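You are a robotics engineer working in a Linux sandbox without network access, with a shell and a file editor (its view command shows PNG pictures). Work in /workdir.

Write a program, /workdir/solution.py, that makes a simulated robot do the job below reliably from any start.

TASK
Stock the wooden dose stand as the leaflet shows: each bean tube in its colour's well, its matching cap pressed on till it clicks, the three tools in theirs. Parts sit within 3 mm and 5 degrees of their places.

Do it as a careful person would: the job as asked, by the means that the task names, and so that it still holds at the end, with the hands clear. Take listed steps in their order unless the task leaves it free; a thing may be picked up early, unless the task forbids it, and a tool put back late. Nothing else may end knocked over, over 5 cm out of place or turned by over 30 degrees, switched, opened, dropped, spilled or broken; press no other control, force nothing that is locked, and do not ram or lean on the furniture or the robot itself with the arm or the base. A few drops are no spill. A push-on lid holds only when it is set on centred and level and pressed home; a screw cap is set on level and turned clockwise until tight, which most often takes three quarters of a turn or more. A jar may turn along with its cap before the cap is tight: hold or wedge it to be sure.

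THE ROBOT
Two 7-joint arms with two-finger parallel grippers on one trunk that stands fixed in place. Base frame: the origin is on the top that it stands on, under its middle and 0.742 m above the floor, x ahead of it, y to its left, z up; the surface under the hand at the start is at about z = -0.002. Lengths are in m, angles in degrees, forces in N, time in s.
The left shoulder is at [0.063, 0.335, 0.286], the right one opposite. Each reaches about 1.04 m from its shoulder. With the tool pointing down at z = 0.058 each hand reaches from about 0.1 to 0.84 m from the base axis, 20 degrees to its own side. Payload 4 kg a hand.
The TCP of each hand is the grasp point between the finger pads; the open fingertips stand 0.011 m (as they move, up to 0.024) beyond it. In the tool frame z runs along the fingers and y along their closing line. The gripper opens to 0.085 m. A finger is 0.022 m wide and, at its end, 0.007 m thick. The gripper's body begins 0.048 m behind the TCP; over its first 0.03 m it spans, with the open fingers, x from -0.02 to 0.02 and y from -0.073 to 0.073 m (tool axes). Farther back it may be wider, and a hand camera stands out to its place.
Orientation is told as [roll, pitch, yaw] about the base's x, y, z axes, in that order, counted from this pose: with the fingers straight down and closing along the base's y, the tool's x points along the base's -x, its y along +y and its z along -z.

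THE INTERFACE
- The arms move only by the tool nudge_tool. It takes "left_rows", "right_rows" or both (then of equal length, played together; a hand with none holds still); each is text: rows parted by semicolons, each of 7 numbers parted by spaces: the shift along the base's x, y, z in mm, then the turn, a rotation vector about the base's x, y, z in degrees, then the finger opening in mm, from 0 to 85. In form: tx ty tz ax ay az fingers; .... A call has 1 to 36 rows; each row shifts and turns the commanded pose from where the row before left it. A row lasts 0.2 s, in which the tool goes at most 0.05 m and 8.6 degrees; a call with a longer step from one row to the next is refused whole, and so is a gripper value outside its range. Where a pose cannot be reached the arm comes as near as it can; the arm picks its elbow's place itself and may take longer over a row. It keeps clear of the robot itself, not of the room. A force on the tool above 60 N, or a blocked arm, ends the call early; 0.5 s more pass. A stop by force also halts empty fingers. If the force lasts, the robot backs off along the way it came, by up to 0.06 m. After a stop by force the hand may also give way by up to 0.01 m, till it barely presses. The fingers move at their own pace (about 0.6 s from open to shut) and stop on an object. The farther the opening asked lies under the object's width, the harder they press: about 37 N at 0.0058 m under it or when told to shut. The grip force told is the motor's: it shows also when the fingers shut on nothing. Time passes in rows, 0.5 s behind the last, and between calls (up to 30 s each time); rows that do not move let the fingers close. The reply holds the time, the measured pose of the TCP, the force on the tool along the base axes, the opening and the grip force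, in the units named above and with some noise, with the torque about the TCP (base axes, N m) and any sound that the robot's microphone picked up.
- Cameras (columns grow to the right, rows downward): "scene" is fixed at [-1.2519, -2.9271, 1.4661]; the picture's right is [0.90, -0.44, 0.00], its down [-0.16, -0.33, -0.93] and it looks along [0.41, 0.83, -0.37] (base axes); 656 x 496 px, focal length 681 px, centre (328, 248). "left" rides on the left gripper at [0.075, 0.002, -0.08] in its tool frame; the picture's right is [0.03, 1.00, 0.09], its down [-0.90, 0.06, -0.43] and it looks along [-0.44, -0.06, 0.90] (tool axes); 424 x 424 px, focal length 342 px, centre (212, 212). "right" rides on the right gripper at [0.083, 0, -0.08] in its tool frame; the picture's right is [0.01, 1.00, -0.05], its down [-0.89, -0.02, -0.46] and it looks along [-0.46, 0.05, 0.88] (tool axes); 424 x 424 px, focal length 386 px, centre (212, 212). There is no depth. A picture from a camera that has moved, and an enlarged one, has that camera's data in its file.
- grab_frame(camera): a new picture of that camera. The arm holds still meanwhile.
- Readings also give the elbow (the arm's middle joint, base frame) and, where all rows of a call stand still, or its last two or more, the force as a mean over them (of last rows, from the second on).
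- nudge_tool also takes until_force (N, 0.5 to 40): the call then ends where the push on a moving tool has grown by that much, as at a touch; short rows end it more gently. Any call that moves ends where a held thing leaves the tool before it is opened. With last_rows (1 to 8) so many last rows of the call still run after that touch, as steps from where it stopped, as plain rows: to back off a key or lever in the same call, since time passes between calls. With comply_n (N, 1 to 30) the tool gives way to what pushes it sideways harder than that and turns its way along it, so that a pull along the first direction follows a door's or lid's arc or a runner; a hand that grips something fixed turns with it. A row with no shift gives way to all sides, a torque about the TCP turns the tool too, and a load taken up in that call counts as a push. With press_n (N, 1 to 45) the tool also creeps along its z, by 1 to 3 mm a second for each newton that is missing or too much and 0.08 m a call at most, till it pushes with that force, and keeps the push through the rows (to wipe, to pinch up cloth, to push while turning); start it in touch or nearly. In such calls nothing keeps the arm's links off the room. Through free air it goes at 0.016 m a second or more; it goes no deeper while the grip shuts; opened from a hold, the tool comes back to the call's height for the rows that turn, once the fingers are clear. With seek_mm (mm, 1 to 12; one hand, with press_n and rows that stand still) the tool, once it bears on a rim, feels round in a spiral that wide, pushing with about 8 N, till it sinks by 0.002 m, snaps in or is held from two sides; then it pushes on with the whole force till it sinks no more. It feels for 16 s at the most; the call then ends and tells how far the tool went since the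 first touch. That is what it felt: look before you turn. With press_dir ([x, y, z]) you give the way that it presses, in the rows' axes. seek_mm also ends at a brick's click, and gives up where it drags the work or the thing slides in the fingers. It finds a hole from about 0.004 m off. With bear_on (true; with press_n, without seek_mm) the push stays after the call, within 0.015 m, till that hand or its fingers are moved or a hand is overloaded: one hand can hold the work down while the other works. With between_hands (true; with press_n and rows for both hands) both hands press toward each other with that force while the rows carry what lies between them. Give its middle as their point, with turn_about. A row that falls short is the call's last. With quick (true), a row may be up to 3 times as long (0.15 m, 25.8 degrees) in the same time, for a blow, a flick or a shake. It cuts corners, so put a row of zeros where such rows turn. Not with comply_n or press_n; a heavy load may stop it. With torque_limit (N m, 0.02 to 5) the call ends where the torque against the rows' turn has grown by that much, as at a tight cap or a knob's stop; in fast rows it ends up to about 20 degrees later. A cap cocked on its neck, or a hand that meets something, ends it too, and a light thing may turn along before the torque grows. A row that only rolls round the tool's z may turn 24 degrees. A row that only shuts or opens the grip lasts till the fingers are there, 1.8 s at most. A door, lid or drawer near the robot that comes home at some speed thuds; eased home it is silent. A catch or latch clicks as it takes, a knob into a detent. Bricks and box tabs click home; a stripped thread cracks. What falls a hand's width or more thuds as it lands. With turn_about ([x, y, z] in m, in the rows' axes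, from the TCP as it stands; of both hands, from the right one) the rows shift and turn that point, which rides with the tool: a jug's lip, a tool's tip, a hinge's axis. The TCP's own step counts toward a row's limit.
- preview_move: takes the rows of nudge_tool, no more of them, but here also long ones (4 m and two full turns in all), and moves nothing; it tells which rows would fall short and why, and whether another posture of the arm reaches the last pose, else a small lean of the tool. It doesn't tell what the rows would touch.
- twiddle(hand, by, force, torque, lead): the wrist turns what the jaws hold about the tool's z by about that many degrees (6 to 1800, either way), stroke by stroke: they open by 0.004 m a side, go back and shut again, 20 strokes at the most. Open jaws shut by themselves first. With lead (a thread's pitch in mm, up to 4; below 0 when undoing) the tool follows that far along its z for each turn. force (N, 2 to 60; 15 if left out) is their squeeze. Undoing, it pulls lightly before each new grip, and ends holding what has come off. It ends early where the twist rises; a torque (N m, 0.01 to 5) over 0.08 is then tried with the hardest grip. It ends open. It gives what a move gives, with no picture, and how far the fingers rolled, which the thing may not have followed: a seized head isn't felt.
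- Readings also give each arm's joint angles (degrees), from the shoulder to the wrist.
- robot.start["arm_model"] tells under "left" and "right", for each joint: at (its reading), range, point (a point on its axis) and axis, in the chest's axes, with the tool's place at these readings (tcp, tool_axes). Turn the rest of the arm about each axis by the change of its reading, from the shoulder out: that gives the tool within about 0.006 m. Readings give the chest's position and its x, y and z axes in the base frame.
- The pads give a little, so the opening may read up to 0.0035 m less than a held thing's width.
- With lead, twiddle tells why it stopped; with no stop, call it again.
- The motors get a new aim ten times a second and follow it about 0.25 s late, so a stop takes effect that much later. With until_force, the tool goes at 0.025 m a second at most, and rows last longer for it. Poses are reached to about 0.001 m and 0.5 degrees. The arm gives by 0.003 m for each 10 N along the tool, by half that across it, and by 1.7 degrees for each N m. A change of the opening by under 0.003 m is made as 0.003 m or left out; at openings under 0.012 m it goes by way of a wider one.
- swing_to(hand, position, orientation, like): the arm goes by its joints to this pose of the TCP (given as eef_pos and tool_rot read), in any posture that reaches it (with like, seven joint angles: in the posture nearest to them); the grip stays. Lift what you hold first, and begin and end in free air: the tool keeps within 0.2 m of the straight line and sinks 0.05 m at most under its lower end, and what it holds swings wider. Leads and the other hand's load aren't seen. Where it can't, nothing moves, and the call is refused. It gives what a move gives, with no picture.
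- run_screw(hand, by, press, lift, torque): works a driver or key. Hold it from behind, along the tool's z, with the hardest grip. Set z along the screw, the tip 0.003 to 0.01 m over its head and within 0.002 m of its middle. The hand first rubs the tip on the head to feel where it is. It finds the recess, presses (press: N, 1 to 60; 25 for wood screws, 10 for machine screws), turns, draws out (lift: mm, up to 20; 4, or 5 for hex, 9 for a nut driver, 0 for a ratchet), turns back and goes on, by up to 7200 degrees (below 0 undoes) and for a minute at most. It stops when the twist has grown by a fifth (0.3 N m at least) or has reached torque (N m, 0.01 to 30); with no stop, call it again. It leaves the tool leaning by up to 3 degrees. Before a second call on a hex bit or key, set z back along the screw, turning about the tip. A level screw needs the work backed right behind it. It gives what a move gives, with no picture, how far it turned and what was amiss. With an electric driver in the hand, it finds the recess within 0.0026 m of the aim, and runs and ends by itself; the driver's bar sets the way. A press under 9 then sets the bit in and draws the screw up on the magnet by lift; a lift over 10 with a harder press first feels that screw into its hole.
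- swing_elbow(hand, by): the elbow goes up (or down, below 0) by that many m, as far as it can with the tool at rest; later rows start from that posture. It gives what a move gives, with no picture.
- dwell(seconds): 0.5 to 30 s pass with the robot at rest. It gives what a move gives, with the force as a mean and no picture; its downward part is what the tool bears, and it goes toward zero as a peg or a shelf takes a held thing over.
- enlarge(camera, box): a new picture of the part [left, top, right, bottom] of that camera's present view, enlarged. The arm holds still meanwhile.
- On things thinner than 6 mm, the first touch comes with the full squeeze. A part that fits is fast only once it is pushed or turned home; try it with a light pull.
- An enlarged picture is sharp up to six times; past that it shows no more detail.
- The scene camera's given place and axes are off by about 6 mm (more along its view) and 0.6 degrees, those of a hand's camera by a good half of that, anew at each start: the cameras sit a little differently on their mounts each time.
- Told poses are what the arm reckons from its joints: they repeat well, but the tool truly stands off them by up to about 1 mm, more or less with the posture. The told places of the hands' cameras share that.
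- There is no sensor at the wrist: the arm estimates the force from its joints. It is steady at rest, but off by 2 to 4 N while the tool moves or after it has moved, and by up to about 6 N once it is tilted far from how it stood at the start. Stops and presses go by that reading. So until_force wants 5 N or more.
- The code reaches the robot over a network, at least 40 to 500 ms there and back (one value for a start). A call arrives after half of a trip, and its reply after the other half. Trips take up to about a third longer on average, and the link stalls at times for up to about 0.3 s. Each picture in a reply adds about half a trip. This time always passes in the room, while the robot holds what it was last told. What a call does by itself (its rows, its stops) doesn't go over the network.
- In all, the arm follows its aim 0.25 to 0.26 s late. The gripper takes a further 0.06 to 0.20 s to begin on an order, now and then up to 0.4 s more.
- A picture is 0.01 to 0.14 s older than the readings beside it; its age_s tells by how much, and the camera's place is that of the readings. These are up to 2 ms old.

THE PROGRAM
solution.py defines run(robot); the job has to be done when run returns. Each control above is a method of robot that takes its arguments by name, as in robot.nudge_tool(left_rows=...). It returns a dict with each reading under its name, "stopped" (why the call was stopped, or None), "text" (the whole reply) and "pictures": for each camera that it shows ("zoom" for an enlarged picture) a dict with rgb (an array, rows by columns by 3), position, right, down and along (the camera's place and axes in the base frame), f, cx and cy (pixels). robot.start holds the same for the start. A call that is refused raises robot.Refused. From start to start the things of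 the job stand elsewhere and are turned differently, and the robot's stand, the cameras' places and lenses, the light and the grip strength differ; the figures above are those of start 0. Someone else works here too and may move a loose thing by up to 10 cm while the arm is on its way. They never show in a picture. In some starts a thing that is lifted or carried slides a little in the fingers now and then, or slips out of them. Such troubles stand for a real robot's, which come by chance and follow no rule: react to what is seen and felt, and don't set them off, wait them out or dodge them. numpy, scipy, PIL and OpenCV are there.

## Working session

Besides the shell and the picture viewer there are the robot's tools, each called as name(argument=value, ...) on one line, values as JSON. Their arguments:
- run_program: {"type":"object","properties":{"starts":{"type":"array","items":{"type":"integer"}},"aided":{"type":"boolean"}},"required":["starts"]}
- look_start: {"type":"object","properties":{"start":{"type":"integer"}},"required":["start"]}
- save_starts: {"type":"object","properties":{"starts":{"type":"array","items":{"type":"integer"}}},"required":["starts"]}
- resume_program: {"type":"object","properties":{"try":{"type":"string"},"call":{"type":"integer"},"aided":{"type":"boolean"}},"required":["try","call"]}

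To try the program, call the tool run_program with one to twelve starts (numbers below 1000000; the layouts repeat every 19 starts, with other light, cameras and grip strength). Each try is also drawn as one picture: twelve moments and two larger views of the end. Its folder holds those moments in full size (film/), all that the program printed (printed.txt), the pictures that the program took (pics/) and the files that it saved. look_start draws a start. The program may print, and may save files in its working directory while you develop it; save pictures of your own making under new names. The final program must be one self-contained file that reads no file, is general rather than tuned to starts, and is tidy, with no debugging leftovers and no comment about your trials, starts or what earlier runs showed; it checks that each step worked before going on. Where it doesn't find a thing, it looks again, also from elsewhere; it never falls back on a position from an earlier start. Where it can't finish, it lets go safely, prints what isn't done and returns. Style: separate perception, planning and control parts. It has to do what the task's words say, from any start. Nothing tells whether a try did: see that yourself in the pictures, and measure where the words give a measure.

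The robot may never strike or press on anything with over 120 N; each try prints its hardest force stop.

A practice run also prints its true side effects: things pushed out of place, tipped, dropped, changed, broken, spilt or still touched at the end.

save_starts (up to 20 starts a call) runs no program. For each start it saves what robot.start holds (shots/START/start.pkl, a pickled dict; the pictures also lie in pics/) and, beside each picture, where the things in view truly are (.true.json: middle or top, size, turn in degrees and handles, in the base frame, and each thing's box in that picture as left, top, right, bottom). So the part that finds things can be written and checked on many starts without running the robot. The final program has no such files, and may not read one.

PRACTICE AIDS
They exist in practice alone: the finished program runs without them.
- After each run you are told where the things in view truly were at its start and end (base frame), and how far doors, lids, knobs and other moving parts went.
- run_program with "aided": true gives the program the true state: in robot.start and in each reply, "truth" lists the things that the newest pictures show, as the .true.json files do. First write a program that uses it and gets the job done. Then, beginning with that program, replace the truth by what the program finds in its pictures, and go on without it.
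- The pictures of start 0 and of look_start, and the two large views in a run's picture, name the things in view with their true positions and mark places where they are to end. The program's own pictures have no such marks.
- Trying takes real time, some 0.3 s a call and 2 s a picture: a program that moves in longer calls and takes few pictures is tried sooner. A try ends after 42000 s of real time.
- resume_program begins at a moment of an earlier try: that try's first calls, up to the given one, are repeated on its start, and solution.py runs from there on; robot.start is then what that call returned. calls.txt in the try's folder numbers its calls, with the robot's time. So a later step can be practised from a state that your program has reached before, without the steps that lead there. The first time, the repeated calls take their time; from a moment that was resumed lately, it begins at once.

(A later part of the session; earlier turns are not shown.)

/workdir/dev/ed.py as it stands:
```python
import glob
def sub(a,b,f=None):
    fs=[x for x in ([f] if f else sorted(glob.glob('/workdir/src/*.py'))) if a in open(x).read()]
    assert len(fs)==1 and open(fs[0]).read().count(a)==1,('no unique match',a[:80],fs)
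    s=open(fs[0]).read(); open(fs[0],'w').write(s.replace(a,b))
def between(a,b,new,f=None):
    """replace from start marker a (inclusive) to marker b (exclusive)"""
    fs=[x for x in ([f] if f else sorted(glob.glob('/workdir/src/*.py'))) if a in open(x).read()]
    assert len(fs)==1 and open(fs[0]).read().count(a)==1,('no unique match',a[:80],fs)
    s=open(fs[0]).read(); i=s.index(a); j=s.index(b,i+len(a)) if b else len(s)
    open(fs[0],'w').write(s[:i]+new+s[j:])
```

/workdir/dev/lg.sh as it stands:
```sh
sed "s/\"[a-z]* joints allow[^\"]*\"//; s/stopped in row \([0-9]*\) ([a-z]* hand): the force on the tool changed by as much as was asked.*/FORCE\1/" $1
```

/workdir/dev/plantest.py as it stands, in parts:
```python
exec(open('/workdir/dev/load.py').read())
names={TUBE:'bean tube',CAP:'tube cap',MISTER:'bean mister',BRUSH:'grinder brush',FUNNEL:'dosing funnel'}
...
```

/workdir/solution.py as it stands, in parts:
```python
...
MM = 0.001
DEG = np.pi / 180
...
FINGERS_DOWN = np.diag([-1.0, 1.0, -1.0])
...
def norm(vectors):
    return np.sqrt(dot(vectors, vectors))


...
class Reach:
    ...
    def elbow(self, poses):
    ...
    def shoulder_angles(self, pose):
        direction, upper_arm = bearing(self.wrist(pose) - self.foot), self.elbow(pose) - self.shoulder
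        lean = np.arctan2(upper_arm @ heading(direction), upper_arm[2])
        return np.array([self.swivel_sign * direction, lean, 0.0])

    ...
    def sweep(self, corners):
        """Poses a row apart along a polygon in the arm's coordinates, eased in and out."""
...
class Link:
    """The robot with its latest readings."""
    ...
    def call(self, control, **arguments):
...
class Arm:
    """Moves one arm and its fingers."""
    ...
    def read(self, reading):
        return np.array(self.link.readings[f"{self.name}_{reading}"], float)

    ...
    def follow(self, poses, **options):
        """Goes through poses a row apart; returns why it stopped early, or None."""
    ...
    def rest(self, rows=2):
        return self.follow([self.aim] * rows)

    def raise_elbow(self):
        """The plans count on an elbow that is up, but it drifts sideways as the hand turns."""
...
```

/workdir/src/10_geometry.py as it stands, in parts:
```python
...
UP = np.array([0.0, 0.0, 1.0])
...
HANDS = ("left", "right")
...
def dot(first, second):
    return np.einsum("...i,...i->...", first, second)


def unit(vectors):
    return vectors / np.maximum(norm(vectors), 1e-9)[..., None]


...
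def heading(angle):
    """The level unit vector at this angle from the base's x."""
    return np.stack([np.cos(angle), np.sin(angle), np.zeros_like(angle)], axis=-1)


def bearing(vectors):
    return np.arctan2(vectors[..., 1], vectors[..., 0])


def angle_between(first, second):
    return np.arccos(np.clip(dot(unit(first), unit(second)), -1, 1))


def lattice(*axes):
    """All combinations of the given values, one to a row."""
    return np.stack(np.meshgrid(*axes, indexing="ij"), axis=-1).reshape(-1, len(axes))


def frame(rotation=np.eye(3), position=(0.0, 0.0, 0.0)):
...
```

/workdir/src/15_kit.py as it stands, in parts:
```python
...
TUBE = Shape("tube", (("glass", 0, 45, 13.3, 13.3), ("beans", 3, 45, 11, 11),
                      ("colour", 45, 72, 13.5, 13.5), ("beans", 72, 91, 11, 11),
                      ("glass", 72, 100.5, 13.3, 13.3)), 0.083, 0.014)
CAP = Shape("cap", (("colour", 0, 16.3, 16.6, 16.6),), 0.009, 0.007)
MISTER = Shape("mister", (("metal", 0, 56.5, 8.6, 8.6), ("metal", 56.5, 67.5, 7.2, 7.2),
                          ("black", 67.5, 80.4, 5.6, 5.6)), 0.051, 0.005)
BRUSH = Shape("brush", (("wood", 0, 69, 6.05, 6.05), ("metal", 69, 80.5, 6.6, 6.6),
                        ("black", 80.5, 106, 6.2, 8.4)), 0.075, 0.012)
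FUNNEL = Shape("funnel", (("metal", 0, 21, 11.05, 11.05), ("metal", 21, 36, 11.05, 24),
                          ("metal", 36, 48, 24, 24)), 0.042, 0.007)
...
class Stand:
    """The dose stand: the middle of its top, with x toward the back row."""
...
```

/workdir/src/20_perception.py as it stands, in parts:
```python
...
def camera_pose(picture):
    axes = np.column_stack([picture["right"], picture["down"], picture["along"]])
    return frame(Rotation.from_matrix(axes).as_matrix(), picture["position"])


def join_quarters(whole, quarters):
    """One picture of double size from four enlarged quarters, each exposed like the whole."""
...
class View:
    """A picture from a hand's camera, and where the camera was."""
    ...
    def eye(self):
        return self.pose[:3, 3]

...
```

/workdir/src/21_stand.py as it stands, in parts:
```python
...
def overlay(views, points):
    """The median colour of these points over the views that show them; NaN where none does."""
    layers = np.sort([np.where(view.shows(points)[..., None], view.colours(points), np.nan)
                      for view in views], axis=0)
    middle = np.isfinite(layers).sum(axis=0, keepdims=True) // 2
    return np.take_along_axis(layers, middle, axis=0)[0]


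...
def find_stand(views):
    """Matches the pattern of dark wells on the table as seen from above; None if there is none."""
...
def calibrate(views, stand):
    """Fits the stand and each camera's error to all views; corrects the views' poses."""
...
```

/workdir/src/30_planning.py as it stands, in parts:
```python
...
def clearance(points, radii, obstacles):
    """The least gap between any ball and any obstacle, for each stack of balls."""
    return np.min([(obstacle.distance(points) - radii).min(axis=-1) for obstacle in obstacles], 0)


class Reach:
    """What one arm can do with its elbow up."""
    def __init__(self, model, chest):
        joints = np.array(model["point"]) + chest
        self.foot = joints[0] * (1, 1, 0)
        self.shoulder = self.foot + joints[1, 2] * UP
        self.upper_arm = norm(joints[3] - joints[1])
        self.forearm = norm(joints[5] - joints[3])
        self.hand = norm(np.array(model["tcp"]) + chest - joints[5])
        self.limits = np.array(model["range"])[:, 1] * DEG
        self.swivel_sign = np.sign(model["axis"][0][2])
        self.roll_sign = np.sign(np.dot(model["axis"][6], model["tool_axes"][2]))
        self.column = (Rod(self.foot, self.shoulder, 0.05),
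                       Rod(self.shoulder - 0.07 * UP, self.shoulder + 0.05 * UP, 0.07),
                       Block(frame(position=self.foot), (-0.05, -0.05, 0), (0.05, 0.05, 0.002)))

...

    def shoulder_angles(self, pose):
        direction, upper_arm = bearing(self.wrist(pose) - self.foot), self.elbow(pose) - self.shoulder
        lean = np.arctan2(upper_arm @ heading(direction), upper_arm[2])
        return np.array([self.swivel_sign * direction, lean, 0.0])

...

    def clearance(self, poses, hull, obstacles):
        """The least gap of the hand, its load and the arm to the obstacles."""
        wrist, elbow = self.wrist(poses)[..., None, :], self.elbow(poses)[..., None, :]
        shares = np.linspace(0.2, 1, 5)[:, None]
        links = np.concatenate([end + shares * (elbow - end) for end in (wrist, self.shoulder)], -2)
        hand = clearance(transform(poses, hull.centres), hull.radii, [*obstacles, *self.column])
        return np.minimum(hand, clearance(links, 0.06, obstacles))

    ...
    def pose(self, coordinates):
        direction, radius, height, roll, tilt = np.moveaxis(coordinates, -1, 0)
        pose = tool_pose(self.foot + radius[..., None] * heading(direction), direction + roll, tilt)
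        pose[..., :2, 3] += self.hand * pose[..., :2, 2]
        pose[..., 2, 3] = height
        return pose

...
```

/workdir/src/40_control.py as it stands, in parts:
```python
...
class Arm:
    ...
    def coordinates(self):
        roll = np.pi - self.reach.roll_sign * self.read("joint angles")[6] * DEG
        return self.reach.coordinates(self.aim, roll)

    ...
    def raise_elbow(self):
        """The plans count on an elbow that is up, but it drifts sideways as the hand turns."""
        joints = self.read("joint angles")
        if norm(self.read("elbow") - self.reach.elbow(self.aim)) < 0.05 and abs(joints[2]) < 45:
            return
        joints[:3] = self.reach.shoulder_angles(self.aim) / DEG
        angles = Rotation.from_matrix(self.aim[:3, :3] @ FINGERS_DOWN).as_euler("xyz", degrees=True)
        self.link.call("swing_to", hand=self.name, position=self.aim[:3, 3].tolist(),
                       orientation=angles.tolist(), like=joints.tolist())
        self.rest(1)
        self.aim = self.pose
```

run_program(starts=[20,21,25,28,32,33,34,35], aided=true)

```text
start 20: the program ran to its end; ended at 899 s after 973 calls; force stops 0; side effects: none; picture: runs/014_start20/film.png
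truly, at the start (base frame, m): bean tube middle [0.191, 0.3, 0.045], turned 71.0 degrees; bean tube middle [0.131, 0.102, 0.045], turned 144.0 degrees; bean tube middle [0.203, 0.219, 0.045], turned -13.0 degrees; bean tube middle [0.121, 0.263, 0.045], turned -20.0 degrees; bean tube middle [0.133, 0.048, 0.045], turned -91.0 degrees; bean tube middle [0.616, 0.225, 0.045], turned -4.0 degrees; bean mister middle [0.398, 0.331, 0.041], turned -92.0 degrees; grinder brush middle [0.487, 0.256, 0.053], turned -91.0 degrees; dosing funnel middle [0.475, 0.161, 0.019], turned -34.0 degrees; tube cap middle [0.449, 0.007, 0.004], turned -166.0 degrees; tube cap middle [0.363, -0.174, 0.004], turned 45.0 degrees; tube cap middle [0.221, -0.214, 0.004], turned 179.0 degrees; tube cap middle [0.413, -0.29, 0.004], turned -127.0 degrees; tube cap middle [0.415, -0.193, 0.004], turned 124.0 degrees; leaflet middle [0.627, -0.038, 0.13], turned -90.0 degrees; dose stand middle [0.337, 0.023, 0.016], turned -90.0 degrees
truly, at the end (base frame, m): bean tube middle [0.374, 0.13, 0.057], turned 42.0 degrees; bean tube middle [0.374, 0.077, 0.057], turned 138.0 degrees; bean tube middle [0.375, 0.023, 0.057], turned -28.0 degrees; bean tube middle [0.375, -0.03, 0.057], turned -56.0 degrees; bean tube middle [0.375, -0.083, 0.057], turned -68.0 degrees; bean tube middle [0.313, 0.13, 0.057], turned 40.0 degrees; bean tube middle [0.313, 0.076, 0.057], turned 104.0 degrees; bean mister middle [0.313, 0.023, 0.049], turned -99.0 degrees; grinder brush middle [0.313, -0.03, 0.062], turned -133.0 degrees; dosing funnel middle [0.314, -0.084, 0.043], turned -94.0 degrees; tube cap middle [0.374, 0.13, 0.104], turned -107.0 degrees; tube cap middle [0.374, 0.077, 0.104], turned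 -171.0 degrees; tube cap middle [0.375, 0.023, 0.104], turned 110.0 degrees; tube cap middle [0.375, -0.03, 0.104], turned -127.0 degrees; tube cap middle [0.375, -0.083, 0.104], turned 150.0 degrees; tube cap middle [0.313, 0.13, 0.104], turned -85.0 degrees

start 21: the program ran to its end; ended at 915 s after 921 calls; force stops 0; side effects: none; picture: runs/014_start21/film.png
truly, at the start (base frame, m): bean tube middle [0.43, 0.123, 0.046], turned -8.0 degrees; bean tube middle [0.153, 0.092, 0.046], turned 88.0 degrees; bean tube middle [0.122, 0.227, 0.046], turned -143.0 degrees; bean tube middle [0.505, 0.297, 0.046], turned -70.0 degrees; bean tube middle [0.388, 0.337, 0.046], turned -166.0 degrees; bean tube middle [0.568, 0.214, 0.046], turned 18.0 degrees; bean mister middle [0.328, 0.266, 0.041], turned -74.0 degrees; grinder brush middle [0.442, 0.217, 0.055], turned -168.0 degrees; dosing funnel middle [0.172, 0.312, 0.018], turned 178.0 degrees; tube cap middle [0.398, -0.094, 0.002], turned 56.0 degrees; dose stand middle [0.289, -0.029, 0.015], turned -87.0 degrees; leaflet middle [0.568, -0.044, 0.12], turned -87.0 degrees; tube holder middle [0.329, 0.239, 0.006], turned -87.0 degrees
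truly, at the end (base frame, m): bean tube middle [0.322, 0.086, 0.058], turned 4.0 degrees; bean tube middle [0.325, 0.03, 0.058], turned -24.0 degrees; bean tube middle [0.328, -0.026, 0.058], turned 69.0 degrees; bean tube middle [0.331, -0.083, 0.058], turned -167.0 degrees; bean tube middle [0.334, -0.139, 0.058], turned -149.0 degrees; bean tube middle [0.256, 0.083, 0.058], turned -130.0 degrees; bean tube middle [0.26, 0.026, 0.058], turned 162.0 degrees; bean mister middle [0.262, -0.03, 0.05], turned -8.0 degrees; grinder brush middle [0.266, -0.086, 0.063], turned -168.0 degrees; dosing funnel middle [0.172, 0.312, 0.018], turned 178.0 degrees; tube cap middle [0.322, 0.086, 0.108], turned -22.0 degrees; tube cap middle [0.325, 0.03, 0.108], turned 163.0 degrees; tube cap middle [0.328, -0.026, 0.108], turned -79.0 degrees; tube cap middle [0.331, -0.083, 0.108], turned -28.0 degrees; tube cap middle [0.334, -0.139, 0.108], turned 76.0 degrees; tube cap middle [0.26, 0.026, 0.108], turned 162.0 degrees

start 25: the program did not end by itself; ended at 636 s after 786 calls; force stops 0; side effects: bc brush is still touched; picture: runs/014_start25/film.png
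truly, at the start (base frame, m): bean tube middle [0.473, -0.031, 0.046], turned 180.0 degrees; bean tube middle [0.447, 0.189, 0.046], turned 31.0 degrees; bean tube middle [0.241, 0.172, 0.046], turned -30.0 degrees; bean tube middle [0.186, 0.181, 0.046], turned -173.0 degrees; bean tube middle [0.271, 0.247, 0.046], turned 151.0 degrees; bean tube middle [0.356, 0.262, 0.046], turned 11.0 degrees; bean tube middle [0.431, 0.446, 0.046], turned 158.0 degrees; bean mister middle [0.391, 0.388, 0.042], turned 27.0 degrees; grinder brush middle [0.492, 0.327, 0.054], turned -131.0 degrees; tube cap middle [0.251, -0.113, 0.005], turned 50.0 degrees; tube cap middle [0.259, -0.168, 0.005], turned 95.0 degrees; tube cap middle [0.244, 0.002, 0.005], turned 89.0 degrees; tube cap middle [0.373, -0.136, 0.005], turned 0.0 degrees; tube cap middle [0.462, -0.105, 0.005], turned 64.0 degrees; dose stand middle [0.354, 0.081, 0.017], turned -84.0 degrees; tube holder middle [0.389, 0.361, 0.008], turned -94.0 degrees
truly, at the end (base frame, m): bean tube middle [0.49, 0.138, 0.01], turned -169.0 degrees; bean tube middle [0.385, 0.138, 0.058], turned 43.0 degrees; bean tube middle [0.391, 0.085, 0.058], turned -79.0 degrees; bean tube middle [0.397, 0.032, 0.058], turned 151.0 degrees; bean tube middle [0.318, 0.184, 0.058], turned 145.0 degrees; bean tube middle [0.403, -0.021, 0.058], turned -54.0 degrees; bean tube middle [0.324, 0.131, 0.058], turned 129.0 degrees; bean mister middle [0.391, 0.388, 0.042], turned 27.0 degrees; grinder brush middle [0.335, 0.026, 0.102], turned 133.0 degrees; dosing funnel middle [0.341, -0.028, 0.044], turned 141.0 degrees; tube cap middle [0.251, -0.113, 0.005], turned 50.0 degrees; tube cap middle [0.391, 0.085, 0.105], turned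 102.0 degrees; tube cap middle [0.397, 0.032, 0.105], turned 173.0 degrees; tube cap middle [0.403, -0.021, 0.105], turned -87.0 degrees; tube cap middle [0.318, 0.184, 0.105], turned 140.0 degrees; tube cap middle [0.324, 0.131, 0.105], turned 178.0 degrees

start 28: the program ran to its end; ended at 951 s after 951 calls; force stops 0; side effects: none; picture: runs/014_start28/film.png
truly, at the start (base frame, m): bean tube middle [0.363, 0.362, 0.042], turned -139.0 degrees; bean tube middle [0.147, 0.022, 0.042], turned 3.0 degrees; bean tube middle [0.582, 0.292, 0.042], turned 142.0 degrees; bean tube middle [0.16, 0.342, 0.042], turned 46.0 degrees; bean tube middle [0.097, 0.108, 0.042], turned -168.0 degrees; bean tube middle [0.44, 0.363, 0.042], turned -61.0 degrees; bean tube middle [0.403, 0.044, 0.042], turned -96.0 degrees; bean mister middle [0.338, 0.296, 0.038], turned 19.0 degrees; grinder brush middle [0.449, 0.256, 0.05], turned -148.0 degrees; dosing funnel middle [0.14, 0.225, 0.016], turned -96.0 degrees; tube cap middle [0.169, -0.247, 0.001], turned -129.0 degrees; tube cap middle [0.391, -0.065, 0.001], turned -70.0 degrees; tube cap middle [0.286, -0.243, 0.001], turned -159.0 degrees; tube cap middle [0.44, -0.213, 0.001], turned -73.0 degrees; tube cap middle [0.405, -0.169, 0.001], turned -63.0 degrees; tube cap middle [0.541, -0.28, 0.001], turned 13.0 degrees
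truly, at the end (base frame, m): bean tube middle [0.317, 0.11, 0.054], turned -133.0 degrees; bean tube middle [0.319, 0.057, 0.054], turned -46.0 degrees; bean tube middle [0.322, 0.003, 0.054], turned 165.0 degrees; bean tube middle [0.324, -0.05, 0.054], turned -31.0 degrees; bean tube middle [0.327, -0.104, 0.054], turned 176.0 degrees; bean tube middle [0.255, 0.107, 0.054], turned 29.0 degrees; bean tube middle [0.257, 0.054, 0.054], turned -119.0 degrees; bean mister middle [0.259, 0.0, 0.046], turned -9.0 degrees; grinder brush middle [0.262, -0.053, 0.059], turned 92.0 degrees; dosing funnel middle [0.272, -0.096, 0.047], turned -146.0 degrees; tube cap middle [0.317, 0.11, 0.102], turned -62.0 degrees; tube cap middle [0.319, 0.057, 0.102], turned 32.0 degrees; tube cap middle [0.322, 0.003, 0.102], turned -94.0 degrees; tube cap middle [0.324, -0.05, 0.102], turned 66.0 degrees; tube cap middle [0.327, -0.104, 0.102], turned 33.0 degrees; tube cap middle [0.255, 0.107, 0.102], turned 99.0 degrees

start 32: the program ran to its end; ended at 1131 s after 884 calls; force stops 0; side effects: none; picture: runs/014_start32/film.png
truly, at the start (base frame, m): bean tube middle [0.166, 0.098, 0.047], turned -24.0 degrees; bean tube middle [0.332, 0.163, 0.047], turned -76.0 degrees; bean tube middle [0.448, 0.158, 0.047], turned -84.0 degrees; bean tube middle [0.174, 0.221, 0.047], turned 137.0 degrees; bean tube middle [0.471, 0.373, 0.047], turned -45.0 degrees; bean mister middle [0.368, 0.275, 0.043], turned -155.0 degrees; grinder brush middle [0.473, 0.219, 0.056], turned -59.0 degrees; dosing funnel middle [0.515, 0.282, 0.021], turned -137.0 degrees; tube cap middle [0.427, -0.035, 0.006], turned -120.0 degrees; tube cap middle [0.275, -0.281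, 0.006], turned 69.0 degrees; tube cap middle [0.497, -0.326, 0.006], turned 163.0 degrees; tube cap middle [0.317, -0.246, 0.006], turned -19.0 degrees; tube cap middle [0.435, -0.279, 0.006], turned -180.0 degrees; tube cap middle [0.228, -0.214, 0.006], turned 5.0 degrees; tube holder middle [0.367, 0.248, 0.009], turned -91.0 degrees; leaflet middle [0.587, -0.052, 0.135], turned -91.0 degrees
truly, at the end (base frame, m): bean tube middle [0.347, 0.092, 0.06], turned -71.0 degrees; bean tube middle [0.346, 0.038, 0.06], turned -47.0 degrees; bean tube middle [0.345, -0.016, 0.06], turned -118.0 degrees; bean tube middle [0.344, -0.071, 0.06], turned 89.0 degrees; bean tube middle [0.342, -0.125, 0.06], turned -90.0 degrees; bean tube middle [0.284, 0.093, 0.06], turned 11.0 degrees; bean tube middle [0.471, 0.373, 0.047], turned -45.0 degrees; bean mister middle [0.282, -0.015, 0.052], turned -102.0 degrees; grinder brush middle [0.281, -0.069, 0.065], turned -120.0 degrees; dosing funnel middle [0.279, -0.123, 0.045], turned -161.0 degrees; tube cap middle [0.347, 0.092, 0.108], turned -169.0 degrees; tube cap middle [0.346, 0.038, 0.108], turned -137.0 degrees; tube cap middle [0.345, -0.016, 0.108], turned 157.0 degrees; tube cap middle [0.344, -0.071, 0.108], turned -35.0 degrees; tube cap middle [0.342, -0.125, 0.108], turned 23.0 degrees; tube cap middle [0.284, 0.093, 0.108], turned 132.0 degrees

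start 33: the program ran to its end; ended at 828 s after 948 calls; force stops 0; side effects: none; picture: runs/014_start33/film.png
truly, at the start (base frame, m): bean tube middle [0.531, 0.31, 0.049], turned 111.0 degrees; bean tube middle [0.12, 0.113, 0.049], turned 106.0 degrees; bean tube middle [0.245, 0.278, 0.049], turned -70.0 degrees; bean tube middle [0.472, 0.335, 0.049], turned -146.0 degrees; bean tube middle [0.269, 0.097, 0.049], turned -172.0 degrees; bean tube middle [0.509, 0.119, 0.049], turned 19.0 degrees; bean mister middle [0.447, 0.252, 0.045], turned -14.0 degrees; grinder brush middle [0.551, 0.188, 0.058], turned 161.0 degrees; dosing funnel middle [0.495, 0.051, 0.022], turned -164.0 degrees; tube cap middle [0.292, -0.29, 0.006], turned 142.0 degrees; tube cap middle [0.474, -0.125, 0.006], turned 89.0 degrees; tube cap middle [0.404, -0.3, 0.006], turned -138.0 degrees; tube cap middle [0.502, -0.396, 0.006], turned -28.0 degrees; tube cap middle [0.122, -0.094, 0.006], turned 130.0 degrees; tube cap middle [0.292, -0.23, 0.006], turned 107.0 degrees; tube holder middle [0.444, 0.225, 0.01], turned -96.0 degrees
truly, at the end (base frame, m): bean tube middle [0.414, 0.068, 0.062], turned 88.0 degrees; bean tube middle [0.411, 0.013, 0.062], turned 44.0 degrees; bean tube middle [0.409, -0.043, 0.062], turned 89.0 degrees; bean tube middle [0.406, -0.098, 0.062], turned -144.0 degrees; bean tube middle [0.403, -0.154, 0.062], turned 166.0 degrees; bean tube middle [0.35, 0.072, 0.062], turned -130.0 degrees; bean tube middle [0.347, 0.016, 0.062], turned 43.0 degrees; bean mister middle [0.415, 0.166, 0.007], turned -97.0 degrees; grinder brush middle [0.342, -0.095, 0.067], turned 113.0 degrees; dosing funnel middle [0.339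, -0.151, 0.047], turned 137.0 degrees; tube cap middle [0.411, 0.013, 0.111], turned 29.0 degrees; tube cap middle [0.406, -0.098, 0.111], turned -148.0 degrees; tube cap middle [0.403, -0.154, 0.111], turned 67.0 degrees; tube cap middle [0.35, 0.072, 0.111], turned 94.0 degrees; tube cap middle [0.347, 0.016, 0.111], turned 77.0 degrees

start 34: the program ran to its end; ended at 974 s after 889 calls; force stops 0; side effects: none; picture: runs/014_start34/film.png
truly, at the start (base frame, m): bean tube middle [0.391, 0.18, 0.05], turned -95.0 degrees; bean tube middle [0.1, 0.084, 0.05], turned 120.0 degrees; bean tube middle [0.173, 0.174, 0.05], turned -115.0 degrees; bean tube middle [0.066, 0.179, 0.05], turned -69.0 degrees; bean tube middle [0.164, 0.23, 0.05], turned -86.0 degrees; grinder brush middle [0.457, 0.26, 0.058], turned 64.0 degrees; dosing funnel middle [0.366, 0.029, 0.024], turned 177.0 degrees; tube cap middle [0.368, -0.034, 0.008], turned -47.0 degrees; tube cap middle [0.079, -0.063, 0.008], turned -29.0 degrees; tube cap middle [0.321, -0.304, 0.008], turned -66.0 degrees; tube cap middle [0.359, -0.198, 0.008], turned -135.0 degrees; tube cap middle [0.147, -0.289, 0.008], turned -125.0 degrees; leaflet middle [0.54, -0.02, 0.138], turned -91.0 degrees; dose stand middle [0.256, -0.015, 0.02], turned -89.0 degrees; tube holder middle [0.351, 0.286, 0.011], turned -89.0 degrees; copper hopper middle [0.224, -0.381, 0.034], turned -44.0 degrees
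truly, at the end (base frame, m): bean tube middle [0.292, 0.094, 0.062], turned 134.0 degrees; bean tube middle [0.293, 0.04, 0.062], turned -131.0 degrees; bean tube middle [0.294, -0.014, 0.062], turned 126.0 degrees; bean tube middle [0.294, -0.068, 0.062], turned -150.0 degrees; bean tube middle [0.296, -0.122, 0.062], turned -92.0 degrees; bean tube middle [0.23, 0.093, 0.062], turned -12.0 degrees; bean tube middle [0.231, 0.039, 0.062], turned -170.0 degrees; bean mister middle [0.232, -0.015, 0.054], turned 111.0 degrees; grinder brush middle [0.457, 0.26, 0.058], turned 64.0 degrees; dosing funnel middle [0.232, -0.124, 0.047], turned 177.0 degrees; tube cap middle [0.292, 0.094, 0.11], turned -94.0 degrees; tube cap middle [0.079, -0.063, 0.008], turned -29.0 degrees; tube cap middle [0.294, -0.014, 0.11], turned -55.0 degrees; tube cap middle [0.294, -0.068, 0.11], turned -52.0 degrees; tube cap middle [0.296, -0.122, 0.11], turned 18.0 degrees; tube cap middle [0.23, 0.093, 0.11], turned -39.0 degrees

start 35: the program did not end by itself; ended at 841 s after 882 calls; force stops 0; side effects: none; picture: runs/014_start35/film.png
truly, at the start (base frame, m): bean tube middle [0.423, 0.023, 0.047], turned -18.0 degrees; bean tube middle [0.153, 0.178, 0.047], turned 33.0 degrees; bean tube middle [0.559, 0.189, 0.047], turned 133.0 degrees; bean tube middle [0.213, 0.359, 0.047], turned 31.0 degrees; bean tube middle [0.425, 0.128, 0.047], turned -37.0 degrees; bean tube middle [0.268, 0.361, 0.047], turned -136.0 degrees; bean mister middle [0.39, 0.26, 0.043], turned -144.0 degrees; grinder brush middle [0.499, 0.201, 0.056], turned 72.0 degrees; dosing funnel middle [0.592, 0.308, 0.02], turned 123.0 degrees; tube cap middle [0.213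, -0.22, 0.004], turned 168.0 degrees; tube cap middle [0.375, -0.371, 0.004], turned 113.0 degrees; tube cap middle [0.403, -0.178, 0.004], turned 27.0 degrees; leaflet middle [0.574, -0.092, 0.138], turned -96.0 degrees; dose stand middle [0.291, -0.019, 0.017], turned -100.0 degrees; tube holder middle [0.39, 0.233, 0.007], turned -92.0 degrees
truly, at the end (base frame, m): bean tube middle [0.348, 0.086, 0.06], turned -6.0 degrees; bean tube middle [0.338, 0.03, 0.06], turned -3.0 degrees; bean tube middle [0.33, -0.025, 0.06], turned -11.0 degrees; bean tube middle [0.32, -0.08, 0.06], turned -41.0 degrees; bean tube middle [0.311, -0.136, 0.06], turned -156.0 degrees; bean tube middle [0.079, 0.251, 0.047], turned -158.0 degrees; bean tube middle [0.275, 0.041, 0.06], turned -106.0 degrees; bean mister middle [0.265, -0.014, 0.052], turned 169.0 degrees; grinder brush middle [0.255, -0.07, 0.065], turned 6.0 degrees; dosing funnel middle [0.246, -0.125, 0.045], turned 63.0 degrees; tube cap middle [0.348, 0.086, 0.11], turned -102.0 degrees; tube cap middle [0.338, 0.03, 0.11], turned 64.0 degrees; tube cap middle [0.33, -0.025, 0.11], turned 146.0 degrees; tube cap middle [0.32, -0.08, 0.11], turned 92.0 degrees; tube cap middle [0.311, -0.136, 0.11], turned -163.0 degrees; tube cap middle [0.275, 0.041, 0.11], turned 59.0 degrees
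```

```bash
cd /workdir; for s in 20 21 25 28 32 33 34 35; do echo "##### $s"; sh dev/lg.sh runs/014_start$s/log.txt | python3 -c "
import sys,re
cur='';pr=[]
for l in sys.stdin:
    if l.startswith('=='): cur=' '.join(l.split()[1:3])
    n=[float(x) for x in re.findall(r'-?\d+\.?\d*',l)]
    if 'snap' in l and (' press' in l or 'push' in l): pr.append(round(n[6]))
    if any(k in l for k in ('SETBACK','MOVED','LOST','STOP')) or ('left the tool' in l) or ('in hand' in l and (max(map(abs,n[:3]))>1.8 or n[3]>1)): print(cur,l.strip()[:130])
print(pr)
"; done
```

```text
##### 20
[26, 21]
##### 21
cap 1 MOVED {'name': 'tube cap', 'centre': [0.358, -0.291, 0.002], 'size': [0.034, 0.034, 0.017], 'yaw': 84.0, 'tilt': 0, 'foot_top_z': 
cap 4 in hand err [-0.6142 -0.1018  3.9717] 2
cap 5 SETBACK Setback('no route') 942
cap 5 LOST []
funnel 9 SETBACK Setback('stopped in row 25 (left hand): the arm was blocked (upper arm on something outside); the commanded pose is now th
funnel 9 LOST []
[22, 26, 26]
##### 25
tube 0 travel 167.8 [0.4341 0.0987 0.1655] F [ 0.9 -0.3  1.4] w 0.0 26.8 stopped in row 7 (left hand): the held thing left the tool; the 
tube 0 SETBACK Setback('stopped in row 7 (left hand): the held thing left the tool; the commanded pose is now the measured one') 942
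tube 0 LOST [('bean tube', [0.49, 0.138, 0.01], 90)]
cap 5 in hand err [0.632  0.1739 2.9193] 0
[24, 27, 26, 27]
##### 28
cap 6 in hand err [ -1.4061  53.8055 -21.3512] 0
funnel 9 in hand err [-2.4043 -4.0384 -3.9487] 6
[27, 25, 31, 26, 28]
##### 32
cap 1 in hand err [-0.2698 -0.086   1.986 ] 2
tube 6 SETBACK Setback('stopped in row 14 (left hand): the arm was blocked (upper arm on something outside); the commanded pose is now th
tube 6 LOST []
[22, 28, 23, 28]
##### 33
tube 3 in hand err [-0.3759 -0.0859 -3.9726] 1
cap 2 in hand err [  2.1138  56.3857 -21.6184] 0
cap 5 in hand err [0.6166 0.5197 3.0746] 3
mister 7 travel 732.5 [0.4044 0.053  0.2254] F [ 3.1 -0.1 -2.6] w 0.0 27.5 stopped in row 11 (left hand): the held thing left the tool; the
mister 7 SETBACK Setback('stopped in row 11 (left hand): the held thing left the tool; the commanded pose is now the measured one') 942
mister 7 LOST [('bean mister', [0.415, 0.166, 0.007], 90)]
[26, 26, 18, 22, 25]
##### 34
cap 1 SETBACK Setback('no route') 928
cap 1 LOST []
brush 8 SETBACK Setback('stopped in row 15 (left hand): the arm was blocked (upper arm on something outside); the commanded pose is now th
brush 8 LOST []
[29, 20, 21, 26]
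##### 35
cap 3 in hand err [ 2.0084 -0.4155  0.6052] 0
tube 5 SETBACK Setback('no route') 928
tube 5 LOST []
[19, 27]
```

```bash
cd /workdir
for s in 21 32 34; do grep -B2 "travel.*blocked" runs/014_start$s/log.txt | cut -c1-80; done; rm -rf runs/01[0-2]_* runs/01[34]_*/pics
cat > dev/elbow_run.py <<'E'
import sys,pickle,time
def run(robot):
    sys.stdout=open('log.txt','w',buffering=1); np.set_printoptions(suppress=True,linewidth=200,precision=3)
    link=Link(robot); a=Arm(link,'right'); rec=[]
    print(robot.start['arm_model']['right']['range'])
    def show(m):
        print(m,link.readings['time_s'],'%.3f'%norm(a.read("elbow") - a.reach.elbow(a.pose)),a.read('joint angles'),((a.pose-a.aim)[:3,3]/MM).round(1))
    def go(c):
        P=a.reach.sweep([a.coordinates,np.array(c)*(DEG,1,1,DEG,DEG)]); q=a.read('joint angles'); s=a.follow(P); show(f'go {c} {s}'); rec.append((q,P,a.read('joint angles')))
    go([0,0.4,0.35,180,0]); a.raise_elbow(); show('swing_to')
    for mode in (0,1):
        for c in ([0,0.4,0.35,270,0],[0,0.29,0.25,180,0],[20,0.2,0.2,120,-10],[-20,0.45,0.3,120,0],[0,0.4,0.35,180,0]):
            go(c)
            if mode: 
                joints=a.read('joint angles'); joints[:3]=a.reach.shoulder_angles(a.aim)/DEG
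                r=link.call("swing_to", hand=a.name, position=a.aim[:3, 3].tolist(),orientation=Rotation.from_matrix(a.aim[:3, :3] @ FINGERS_DOWN).as_euler("xyz", degrees=True).tolist(), like=joints.tolist()); show('  swing_to')
            else:
                try: r=link.call('swing_elbow',hand='right',by=0.1); show('  swing_elbow')
                except Setback as e: print('  ',e)
            a.rest(1); a.aim=a.pose
    pickle.dump((robot.start['arm_model'],robot.start['chest position'],rec),open('rec.pkl','wb'))
E
cat src/*.py dev/elbow_run.py > solution.py
```

```text
   grasp [-174.  -36.] 0.886579669977641 0.043128252029418945
   route 25 zmax 0.710 elbow 0.012
   travel 736.1 [0.1713 0.3044 0.1364] F [-1.4  2.   0. ] w 0.0678 0.3 stopped i
   grasp [ 90. -12.] 1.111680102304883 0.27260756492614746
   route 15 zmax 0.160 elbow 0.052
   travel 774.4 [0.4694 0.3541 0.161 ] F [ 2.  -1.9 -3.2] w 0.044 0.0 stopped in
   grasp [84. -0.] 1.2699802483657474 0.0989065170288086
   route 15 zmax 0.160 elbow 0.065
   travel 849.3 [0.4546 0.2082 0.1601] F [ 3.5 -0.1  1.2] w 0.0307 0.2 stopped i
```

run_program(starts=[0], aided=true)

```text
start 0: the program ran to its end; ended at 51 s after 31 calls; force stops 0; side effects: none; picture: runs/015_start0/film.png
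truly, at the start (base frame, m): bean tube middle [0.084, 0.156, 0.049], turned -40.0 degrees; bean tube middle [0.433, 0.103, 0.049], turned -127.0 degrees; bean tube middle [0.144, 0.103, 0.049], turned -107.0 degrees; bean tube middle [0.337, 0.326, 0.049], turned -142.0 degrees; bean tube middle [0.407, 0.047, 0.049], turned 66.0 degrees; bean tube middle [0.401, 0.341, 0.049], turned -41.0 degrees; bean tube middle [0.15, 0.225, 0.049], turned -94.0 degrees; bean mister middle [0.366, 0.229, 0.044], turned -144.0 degrees; grinder brush middle [0.469, 0.169, 0.057], turned -82.0 degrees; dosing funnel middle [0.586, 0.17, 0.022], turned -14.0 degrees; tube cap middle [0.198, 0.021, 0.007], turned -38.0 degrees; tube cap middle [0.287, -0.25, 0.007], turned 60.0 degrees; tube cap middle [0.348, -0.235, 0.007], turned 13.0 degrees; tube cap middle [0.091, -0.079, 0.007], turned 115.0 degrees; tube cap middle [0.288, -0.322, 0.007], turned -112.0 degrees; dose stand middle [0.305, -0.037, 0.019], turned -90.0 degrees
truly, at the end (base frame, m): bean tube middle [0.084, 0.156, 0.049], turned -40.0 degrees; bean tube middle [0.433, 0.103, 0.049], turned -127.0 degrees; bean tube middle [0.144, 0.103, 0.049], turned -107.0 degrees; bean tube middle [0.337, 0.326, 0.049], turned -142.0 degrees; bean tube middle [0.407, 0.047, 0.049], turned 66.0 degrees; bean tube middle [0.401, 0.341, 0.049], turned -41.0 degrees; bean tube middle [0.15, 0.225, 0.049], turned -94.0 degrees; bean mister middle [0.366, 0.229, 0.044], turned -144.0 degrees; grinder brush middle [0.469, 0.169, 0.057], turned -82.0 degrees; dosing funnel middle [0.586, 0.17, 0.022], turned -14.0 degrees; tube cap middle [0.363, -0.341, 0.007], turned -143.0 degrees; tube cap middle [0.198, 0.021, 0.007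], turned -38.0 degrees; tube cap middle [0.178, -0.078, 0.007], turned -97.0 degrees; tube cap middle [0.287, -0.25, 0.007], turned 60.0 degrees; tube cap middle [0.348, -0.235, 0.007], turned 13.0 degrees; tube cap middle [0.091, -0.079, 0.007], turned 115.0 degrees
```

```bash
cd /workdir && cut -c1-170 runs/015_start0/log.txt
```

```text
[[-175.0, 175.0], [-126.0, 126.0], [-175.0, 175.0], [2.0, 145.0], [-175.0, 175.0], [-117.0, 117.0], [-175.0, 175.0]]
go [0, 0.4, 0.35, 180, 0] None 5.3 0.031 [22.8 12.4 29.8 85.8 -6.4 83.3  7. ] [ 0.2 -0.9  0. ]
swing_to 5.3 0.031 [22.8 12.4 29.8 85.8 -6.4 83.3  7. ] [ 0.2 -0.9  0. ]
go [0, 0.4, 0.35, 270, 0] None 8.5 0.013 [11.7 11.9 15.5 85.4 -3.4 83.1 93.7] [ 0.  -0.5 -0.1]
  swing_elbow 9.4 0.013 [11.8 11.9 15.5 85.4 -3.4 83.1 93.6] [-0.2 -0.2 -0.2]
go [0, 0.29, 0.25, 180, 0] None 13.2 0.002 [ 18.2   1.4  19.3 116.4  -0.8  62.6   1.7] [0.5 0.  0.6]
  swing_elbow 14.1 0.001 [ 18.1   1.4  19.3 116.3  -0.8  62.6   1.9] [ 0.7 -0.1  0.6]
go [20, 0.2, 0.2, 120, -10] None 16.8 0.013 [ 30.9  -6.2   9.5 135.5  -8.8  55.9 -56.4] [-1.2 -0.4 -0.4]
  swing_elbow 17.6 0.013 [ 30.8  -6.1   9.6 135.4  -8.9  56.  -56. ] [-0.7 -0.5 -0.2]
go [-20, 0.45, 0.3, 120, 0] None 21.4 0.054 [  2.1  21.5  32.9  83.9 -11.9  78.1 -48.5] [ 0.3 -0.2  0. ]
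  swing_elbow 22.2 0.054 [  2.2  21.4  32.9  84.1 -11.8  77.9 -48.7] [ 0.1  0.5 -0.1]
go [0, 0.4, 0.35, 180, 0] None 25.9 0.011 [10.5 11.8 13.6 85.2 -2.7 83.3  3.1] [-0.1  0.   1. ]
  swing_elbow 26.8 0.011 [10.5 11.9 13.6 85.1 -2.8 83.3  3. ] [ 0.1 -0.2  0.8]
go [0, 0.4, 0.35, 270, 0] None 30.6 0.005 [ 0.6 12.   1.2 85.  -0.3 83.  90.9] [ 0.2 -0.4 -0.3]
  swing_to 31.5 0.004 [ 0.6 12.   1.2 84.9 -0.3 83.  90.7] [ 0.1 -0.4 -0.3]
go [0, 0.29, 0.25, 180, 0] None 35.4 0.004 [  5.9   1.7   6.5 116.2  -0.4  62.4   0.5] [0.  0.1 0. ]
  swing_to 36.4 0.004 [  5.8   1.6   6.5 116.3  -0.4  62.3   0.6] [-0.2  0.1 -0.2]
go [20, 0.2, 0.2, 120, -10] None 39.1 0.005 [  7.3  -5.9 -11.5 135.  -11.3  56.5 -51.4] [-0.3 -0.2  0.5]
  swing_to 40.4 0.001 [ 14.3  -5.9  -4.9 135.2 -10.8  56.3 -52.8] [-0.1 -0.3  0.5]
go [-20, 0.45, 0.3, 120, 0] None 44.3 0.031 [ -6.1  20.3  20.8  83.9  -7.7  77.2 -52.5] [-0.1 -0.4 -0.6]
  swing_to 45.8 0.003 [-17.   20.    4.6  83.1  -1.6  77.  -58.3] [-0.1 -0.4  0.5]
go [0, 0.4, 0.35, 180, 0] None 49.2 0.022 [-10.5  12.6 -13.   84.7   2.7  83.   -2.4] [-0.4 -0.1 -0.3]
  swing_to 50.6 0.010 [-2.7 12.1 -2.9 84.9  0.3 83.  -0.1] [-0.1 -0.1 -0.1]
```

```bash
cd /workdir && cat > /tmp/e.py <<'E'
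exec(open('/workdir/dev/ed.py').read())
between("    def shoulder_angles(self, pose):","    def clearance(self, poses, hull",'''    def joint_angles(self, poses):
        wrist, elbow, fingers = self.wrist(poses), self.elbow(poses), poses[..., :3, 2]
        upper_arm, forearm = elbow - self.shoulder, unit(wrist - elbow)
        direction = bearing(wrist - self.foot)
        elbow_axis, wrist_axis = heading(direction + np.pi / 2), np.cross(forearm, fingers)
        return self.senses * np.stack([
            direction, angle_about(elbow_axis, UP, upper_arm), np.zeros_like(direction),
            angle_between(upper_arm, forearm), angle_about(forearm, elbow_axis, wrist_axis),
            angle_between(forearm, fingers), angle_about(fingers, -wrist_axis, poses[..., :3, 1])], -1)

    def slack(self, poses):
        """The angle left before a joint comes near its end or the arm near a singular pose."""
        angles = np.abs(self.joint_angles(poses))
        return np.min([(self.limits - angles).min(axis=-1),
                       angles[..., 3] - 25 * DEG, angles[..., 5] - 14 * DEG,
                       angle_between(self.wrist(poses) - self.shoulder, UP) - 20 * DEG], axis=0)

''')
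between("        self.limits = np.array(model","        self.column =",'''        self.limits = (np.array(model["range"])[:, 1] - (5, 5, 5, 2, 40, 5, 12)) * DEG
        outward = np.array([UP, joints[5] - joints[3], model["tool_axes"][2]])
        self.senses = np.ones(7)
        self.senses[[0, 4, 6]] = np.sign(dot(np.array(model["axis"])[[0, 4, 6]], outward))
''')
sub("self.reach.roll_sign *","self.reach.senses[6] *")
sub('''def lattice(*axes):''','''def angle_about(axis, first, second):
    return np.arctan2(dot(np.cross(first, second), axis), dot(first, second))


def lattice(*axes):''')
between("        joints = self.read(\"joint angles\")\n        if norm","        angles = Rotation",'''        joints = self.reach.joint_angles(self.aim) / DEG
''')
E
python3 /tmp/e.py; cat > dev/load.py <<'E'
import glob,pickle,sys,time,os,warnings
for _f in sorted(glob.glob('/workdir/src/*.py')): exec(compile(open(_f).read(),_f,'exec'))
np.set_printoptions(suppress=True,linewidth=200)
NAMES={TUBE:'bean tube',CAP:'tube cap',MISTER:'bean mister',BRUSH:'grinder brush',FUNNEL:'dosing funnel'}
SETS=sorted(glob.glob('/workdir/runs/009_*/survey.pkl')+glob.glob('/workdir/runs/01[34]_*/survey.pkl'))
def load(f,tags=('survey',)):
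    d=pickle.load(open(f,'rb')); st=d['start']
    d['mounts']={h:np.linalg.inv(frame(Rotation.from_euler('xyz',st[h+'_tool_rot'],degrees=True).as_matrix()@FINGERS_DOWN,st[h+'_eef_pos']))@camera_pose(st['pictures'][h]) for h in HANDS}
    d['err']={h:frame() for h in HANDS}
    g=lambda n:min([t for t in d['truth'] if t['name']==n],key=lambda t:t['centre'][2]); tt=[g(n) for n in NAMES.values()]
    c=f[:-4]+'.cal'
    if not os.path.exists(c):
        views=[view_of(d,v) for v in d['views'] if v.get('tag','survey')=='survey']
        floor=np.mean([[t['foot_top_z'][0],t['centre'][2]-t['size'][2]/2,t['foot_top_z'][1]-t['size'][2]] for t in (tt[0],tt[1],tt[4])])
        s=find_stand(views); s.pose[2,3]=d['stand'][0][2,3] if 'stand' in d else floor+0.0412*tt[0]['size'][2]/0.1005
        s,err=calibrate(views,s); pickle.dump((s.pose,s.scale,err),open(c,'wb'))
    p,sc,d['err']=pickle.load(open(c,'rb')); d['stand']=Stand(p,sc)
    return d,[view_of(d,v) for v in d['views'] if v.get('tag','survey') in tags]
def view_of(d,v):
    w=View(join_quarters(v['pics'][0],v['pics'][1:]),v['hand'],d['mounts'][v['hand']],min(v.get('width',0.085),0.085)); w.pose=w.told@d['err'][v['hand']]; w.rec=v
    return w
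def mosaic(views,z,step=0.002):
    xs=np.arange(0.9,-0.1,-step); ys=np.arange(0.7,-0.65,-step)
    return np.nan_to_num(overlay(views,lattice(xs,ys,[z]).reshape(len(xs),len(ys),3)))
def mpx(p,step=0.002): return np.stack([(0.7-p[...,1])/step,(0.9-p[...,0])/step],-1)
def dots(im,uv,col=(0,255,0),r=0):
    for u,v in np.round(uv).reshape(-1,2).astype(int): cv2.circle(im,(int(u),int(v)),r,col,-1)
    return im
def save(ims,cols,f='/workdir/dev/s.png',gain=1.4):
    ims=[np.clip(i*float(gain),0,255).astype(np.uint8) for i in ims]
    ims=[np.dstack([i]*3) if i.ndim==2 else i for i in ims]
    H=max(i.shape[0] for i in ims); W=max(i.shape[1] for i in ims)
    ims=[np.pad(i,((0,H-i.shape[0]),(0,W-i.shape[1]),(0,0))) for i in ims]
    while len(ims)%cols: ims.append(ims[0]*0)
    if os.path.exists(f): os.remove(f)
    cv2.imwrite(f,np.vstack([np.hstack(ims[i:i+cols]) for i in range(0,len(ims),cols)])[...,::-1])
E
cat > /tmp/a.py <<'E'
exec(open('/workdir/dev/load.py').read())
m,c,rec=pickle.load(open('runs/015_start0/rec.pkl','rb')); R=Reach(m['right'],np.array(c))
for q,P,q2 in rec[-3:]: print((R.joint_angles(P[-1])/DEG).round(1))
ims=[]
for f in SETS:
    if '013' in f: continue
    d,views=load(f); ims.append(mosaic([v for v in views if v.eye[2]>0.4],d['stand'].table_height,0.003)); cv2.putText(ims[-1],f.split('start')[1][:2],(5,20),0,0.7,(255,255,0),2); del d,views
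save(ims,4)
E
python3 /tmp/a.py
```

```text
[ 20.   -5.9   0.  135.3 -10.4  56.1 -53.7]
[-20.   20.    0.   83.2   0.   76.8 -60. ]
[ 0.  12.1  0.  84.9  0.  83.1 -0. ]Traceback (most recent call last):
  File "/tmp/a.py", line 7, in <module>
    d,views=load(f); ims.append(mosaic([v for v in views if v.eye[2]>0.4],d['stand'].table_height,0.003)); cv2.putText(ims[-1],f.split('start')[1][:2],(5,20),0,0.7,(255,255,0),2); del d,views
            ~~~~^^^
  File "<string>", line 7, in load
EOFError: Ran out of input
```

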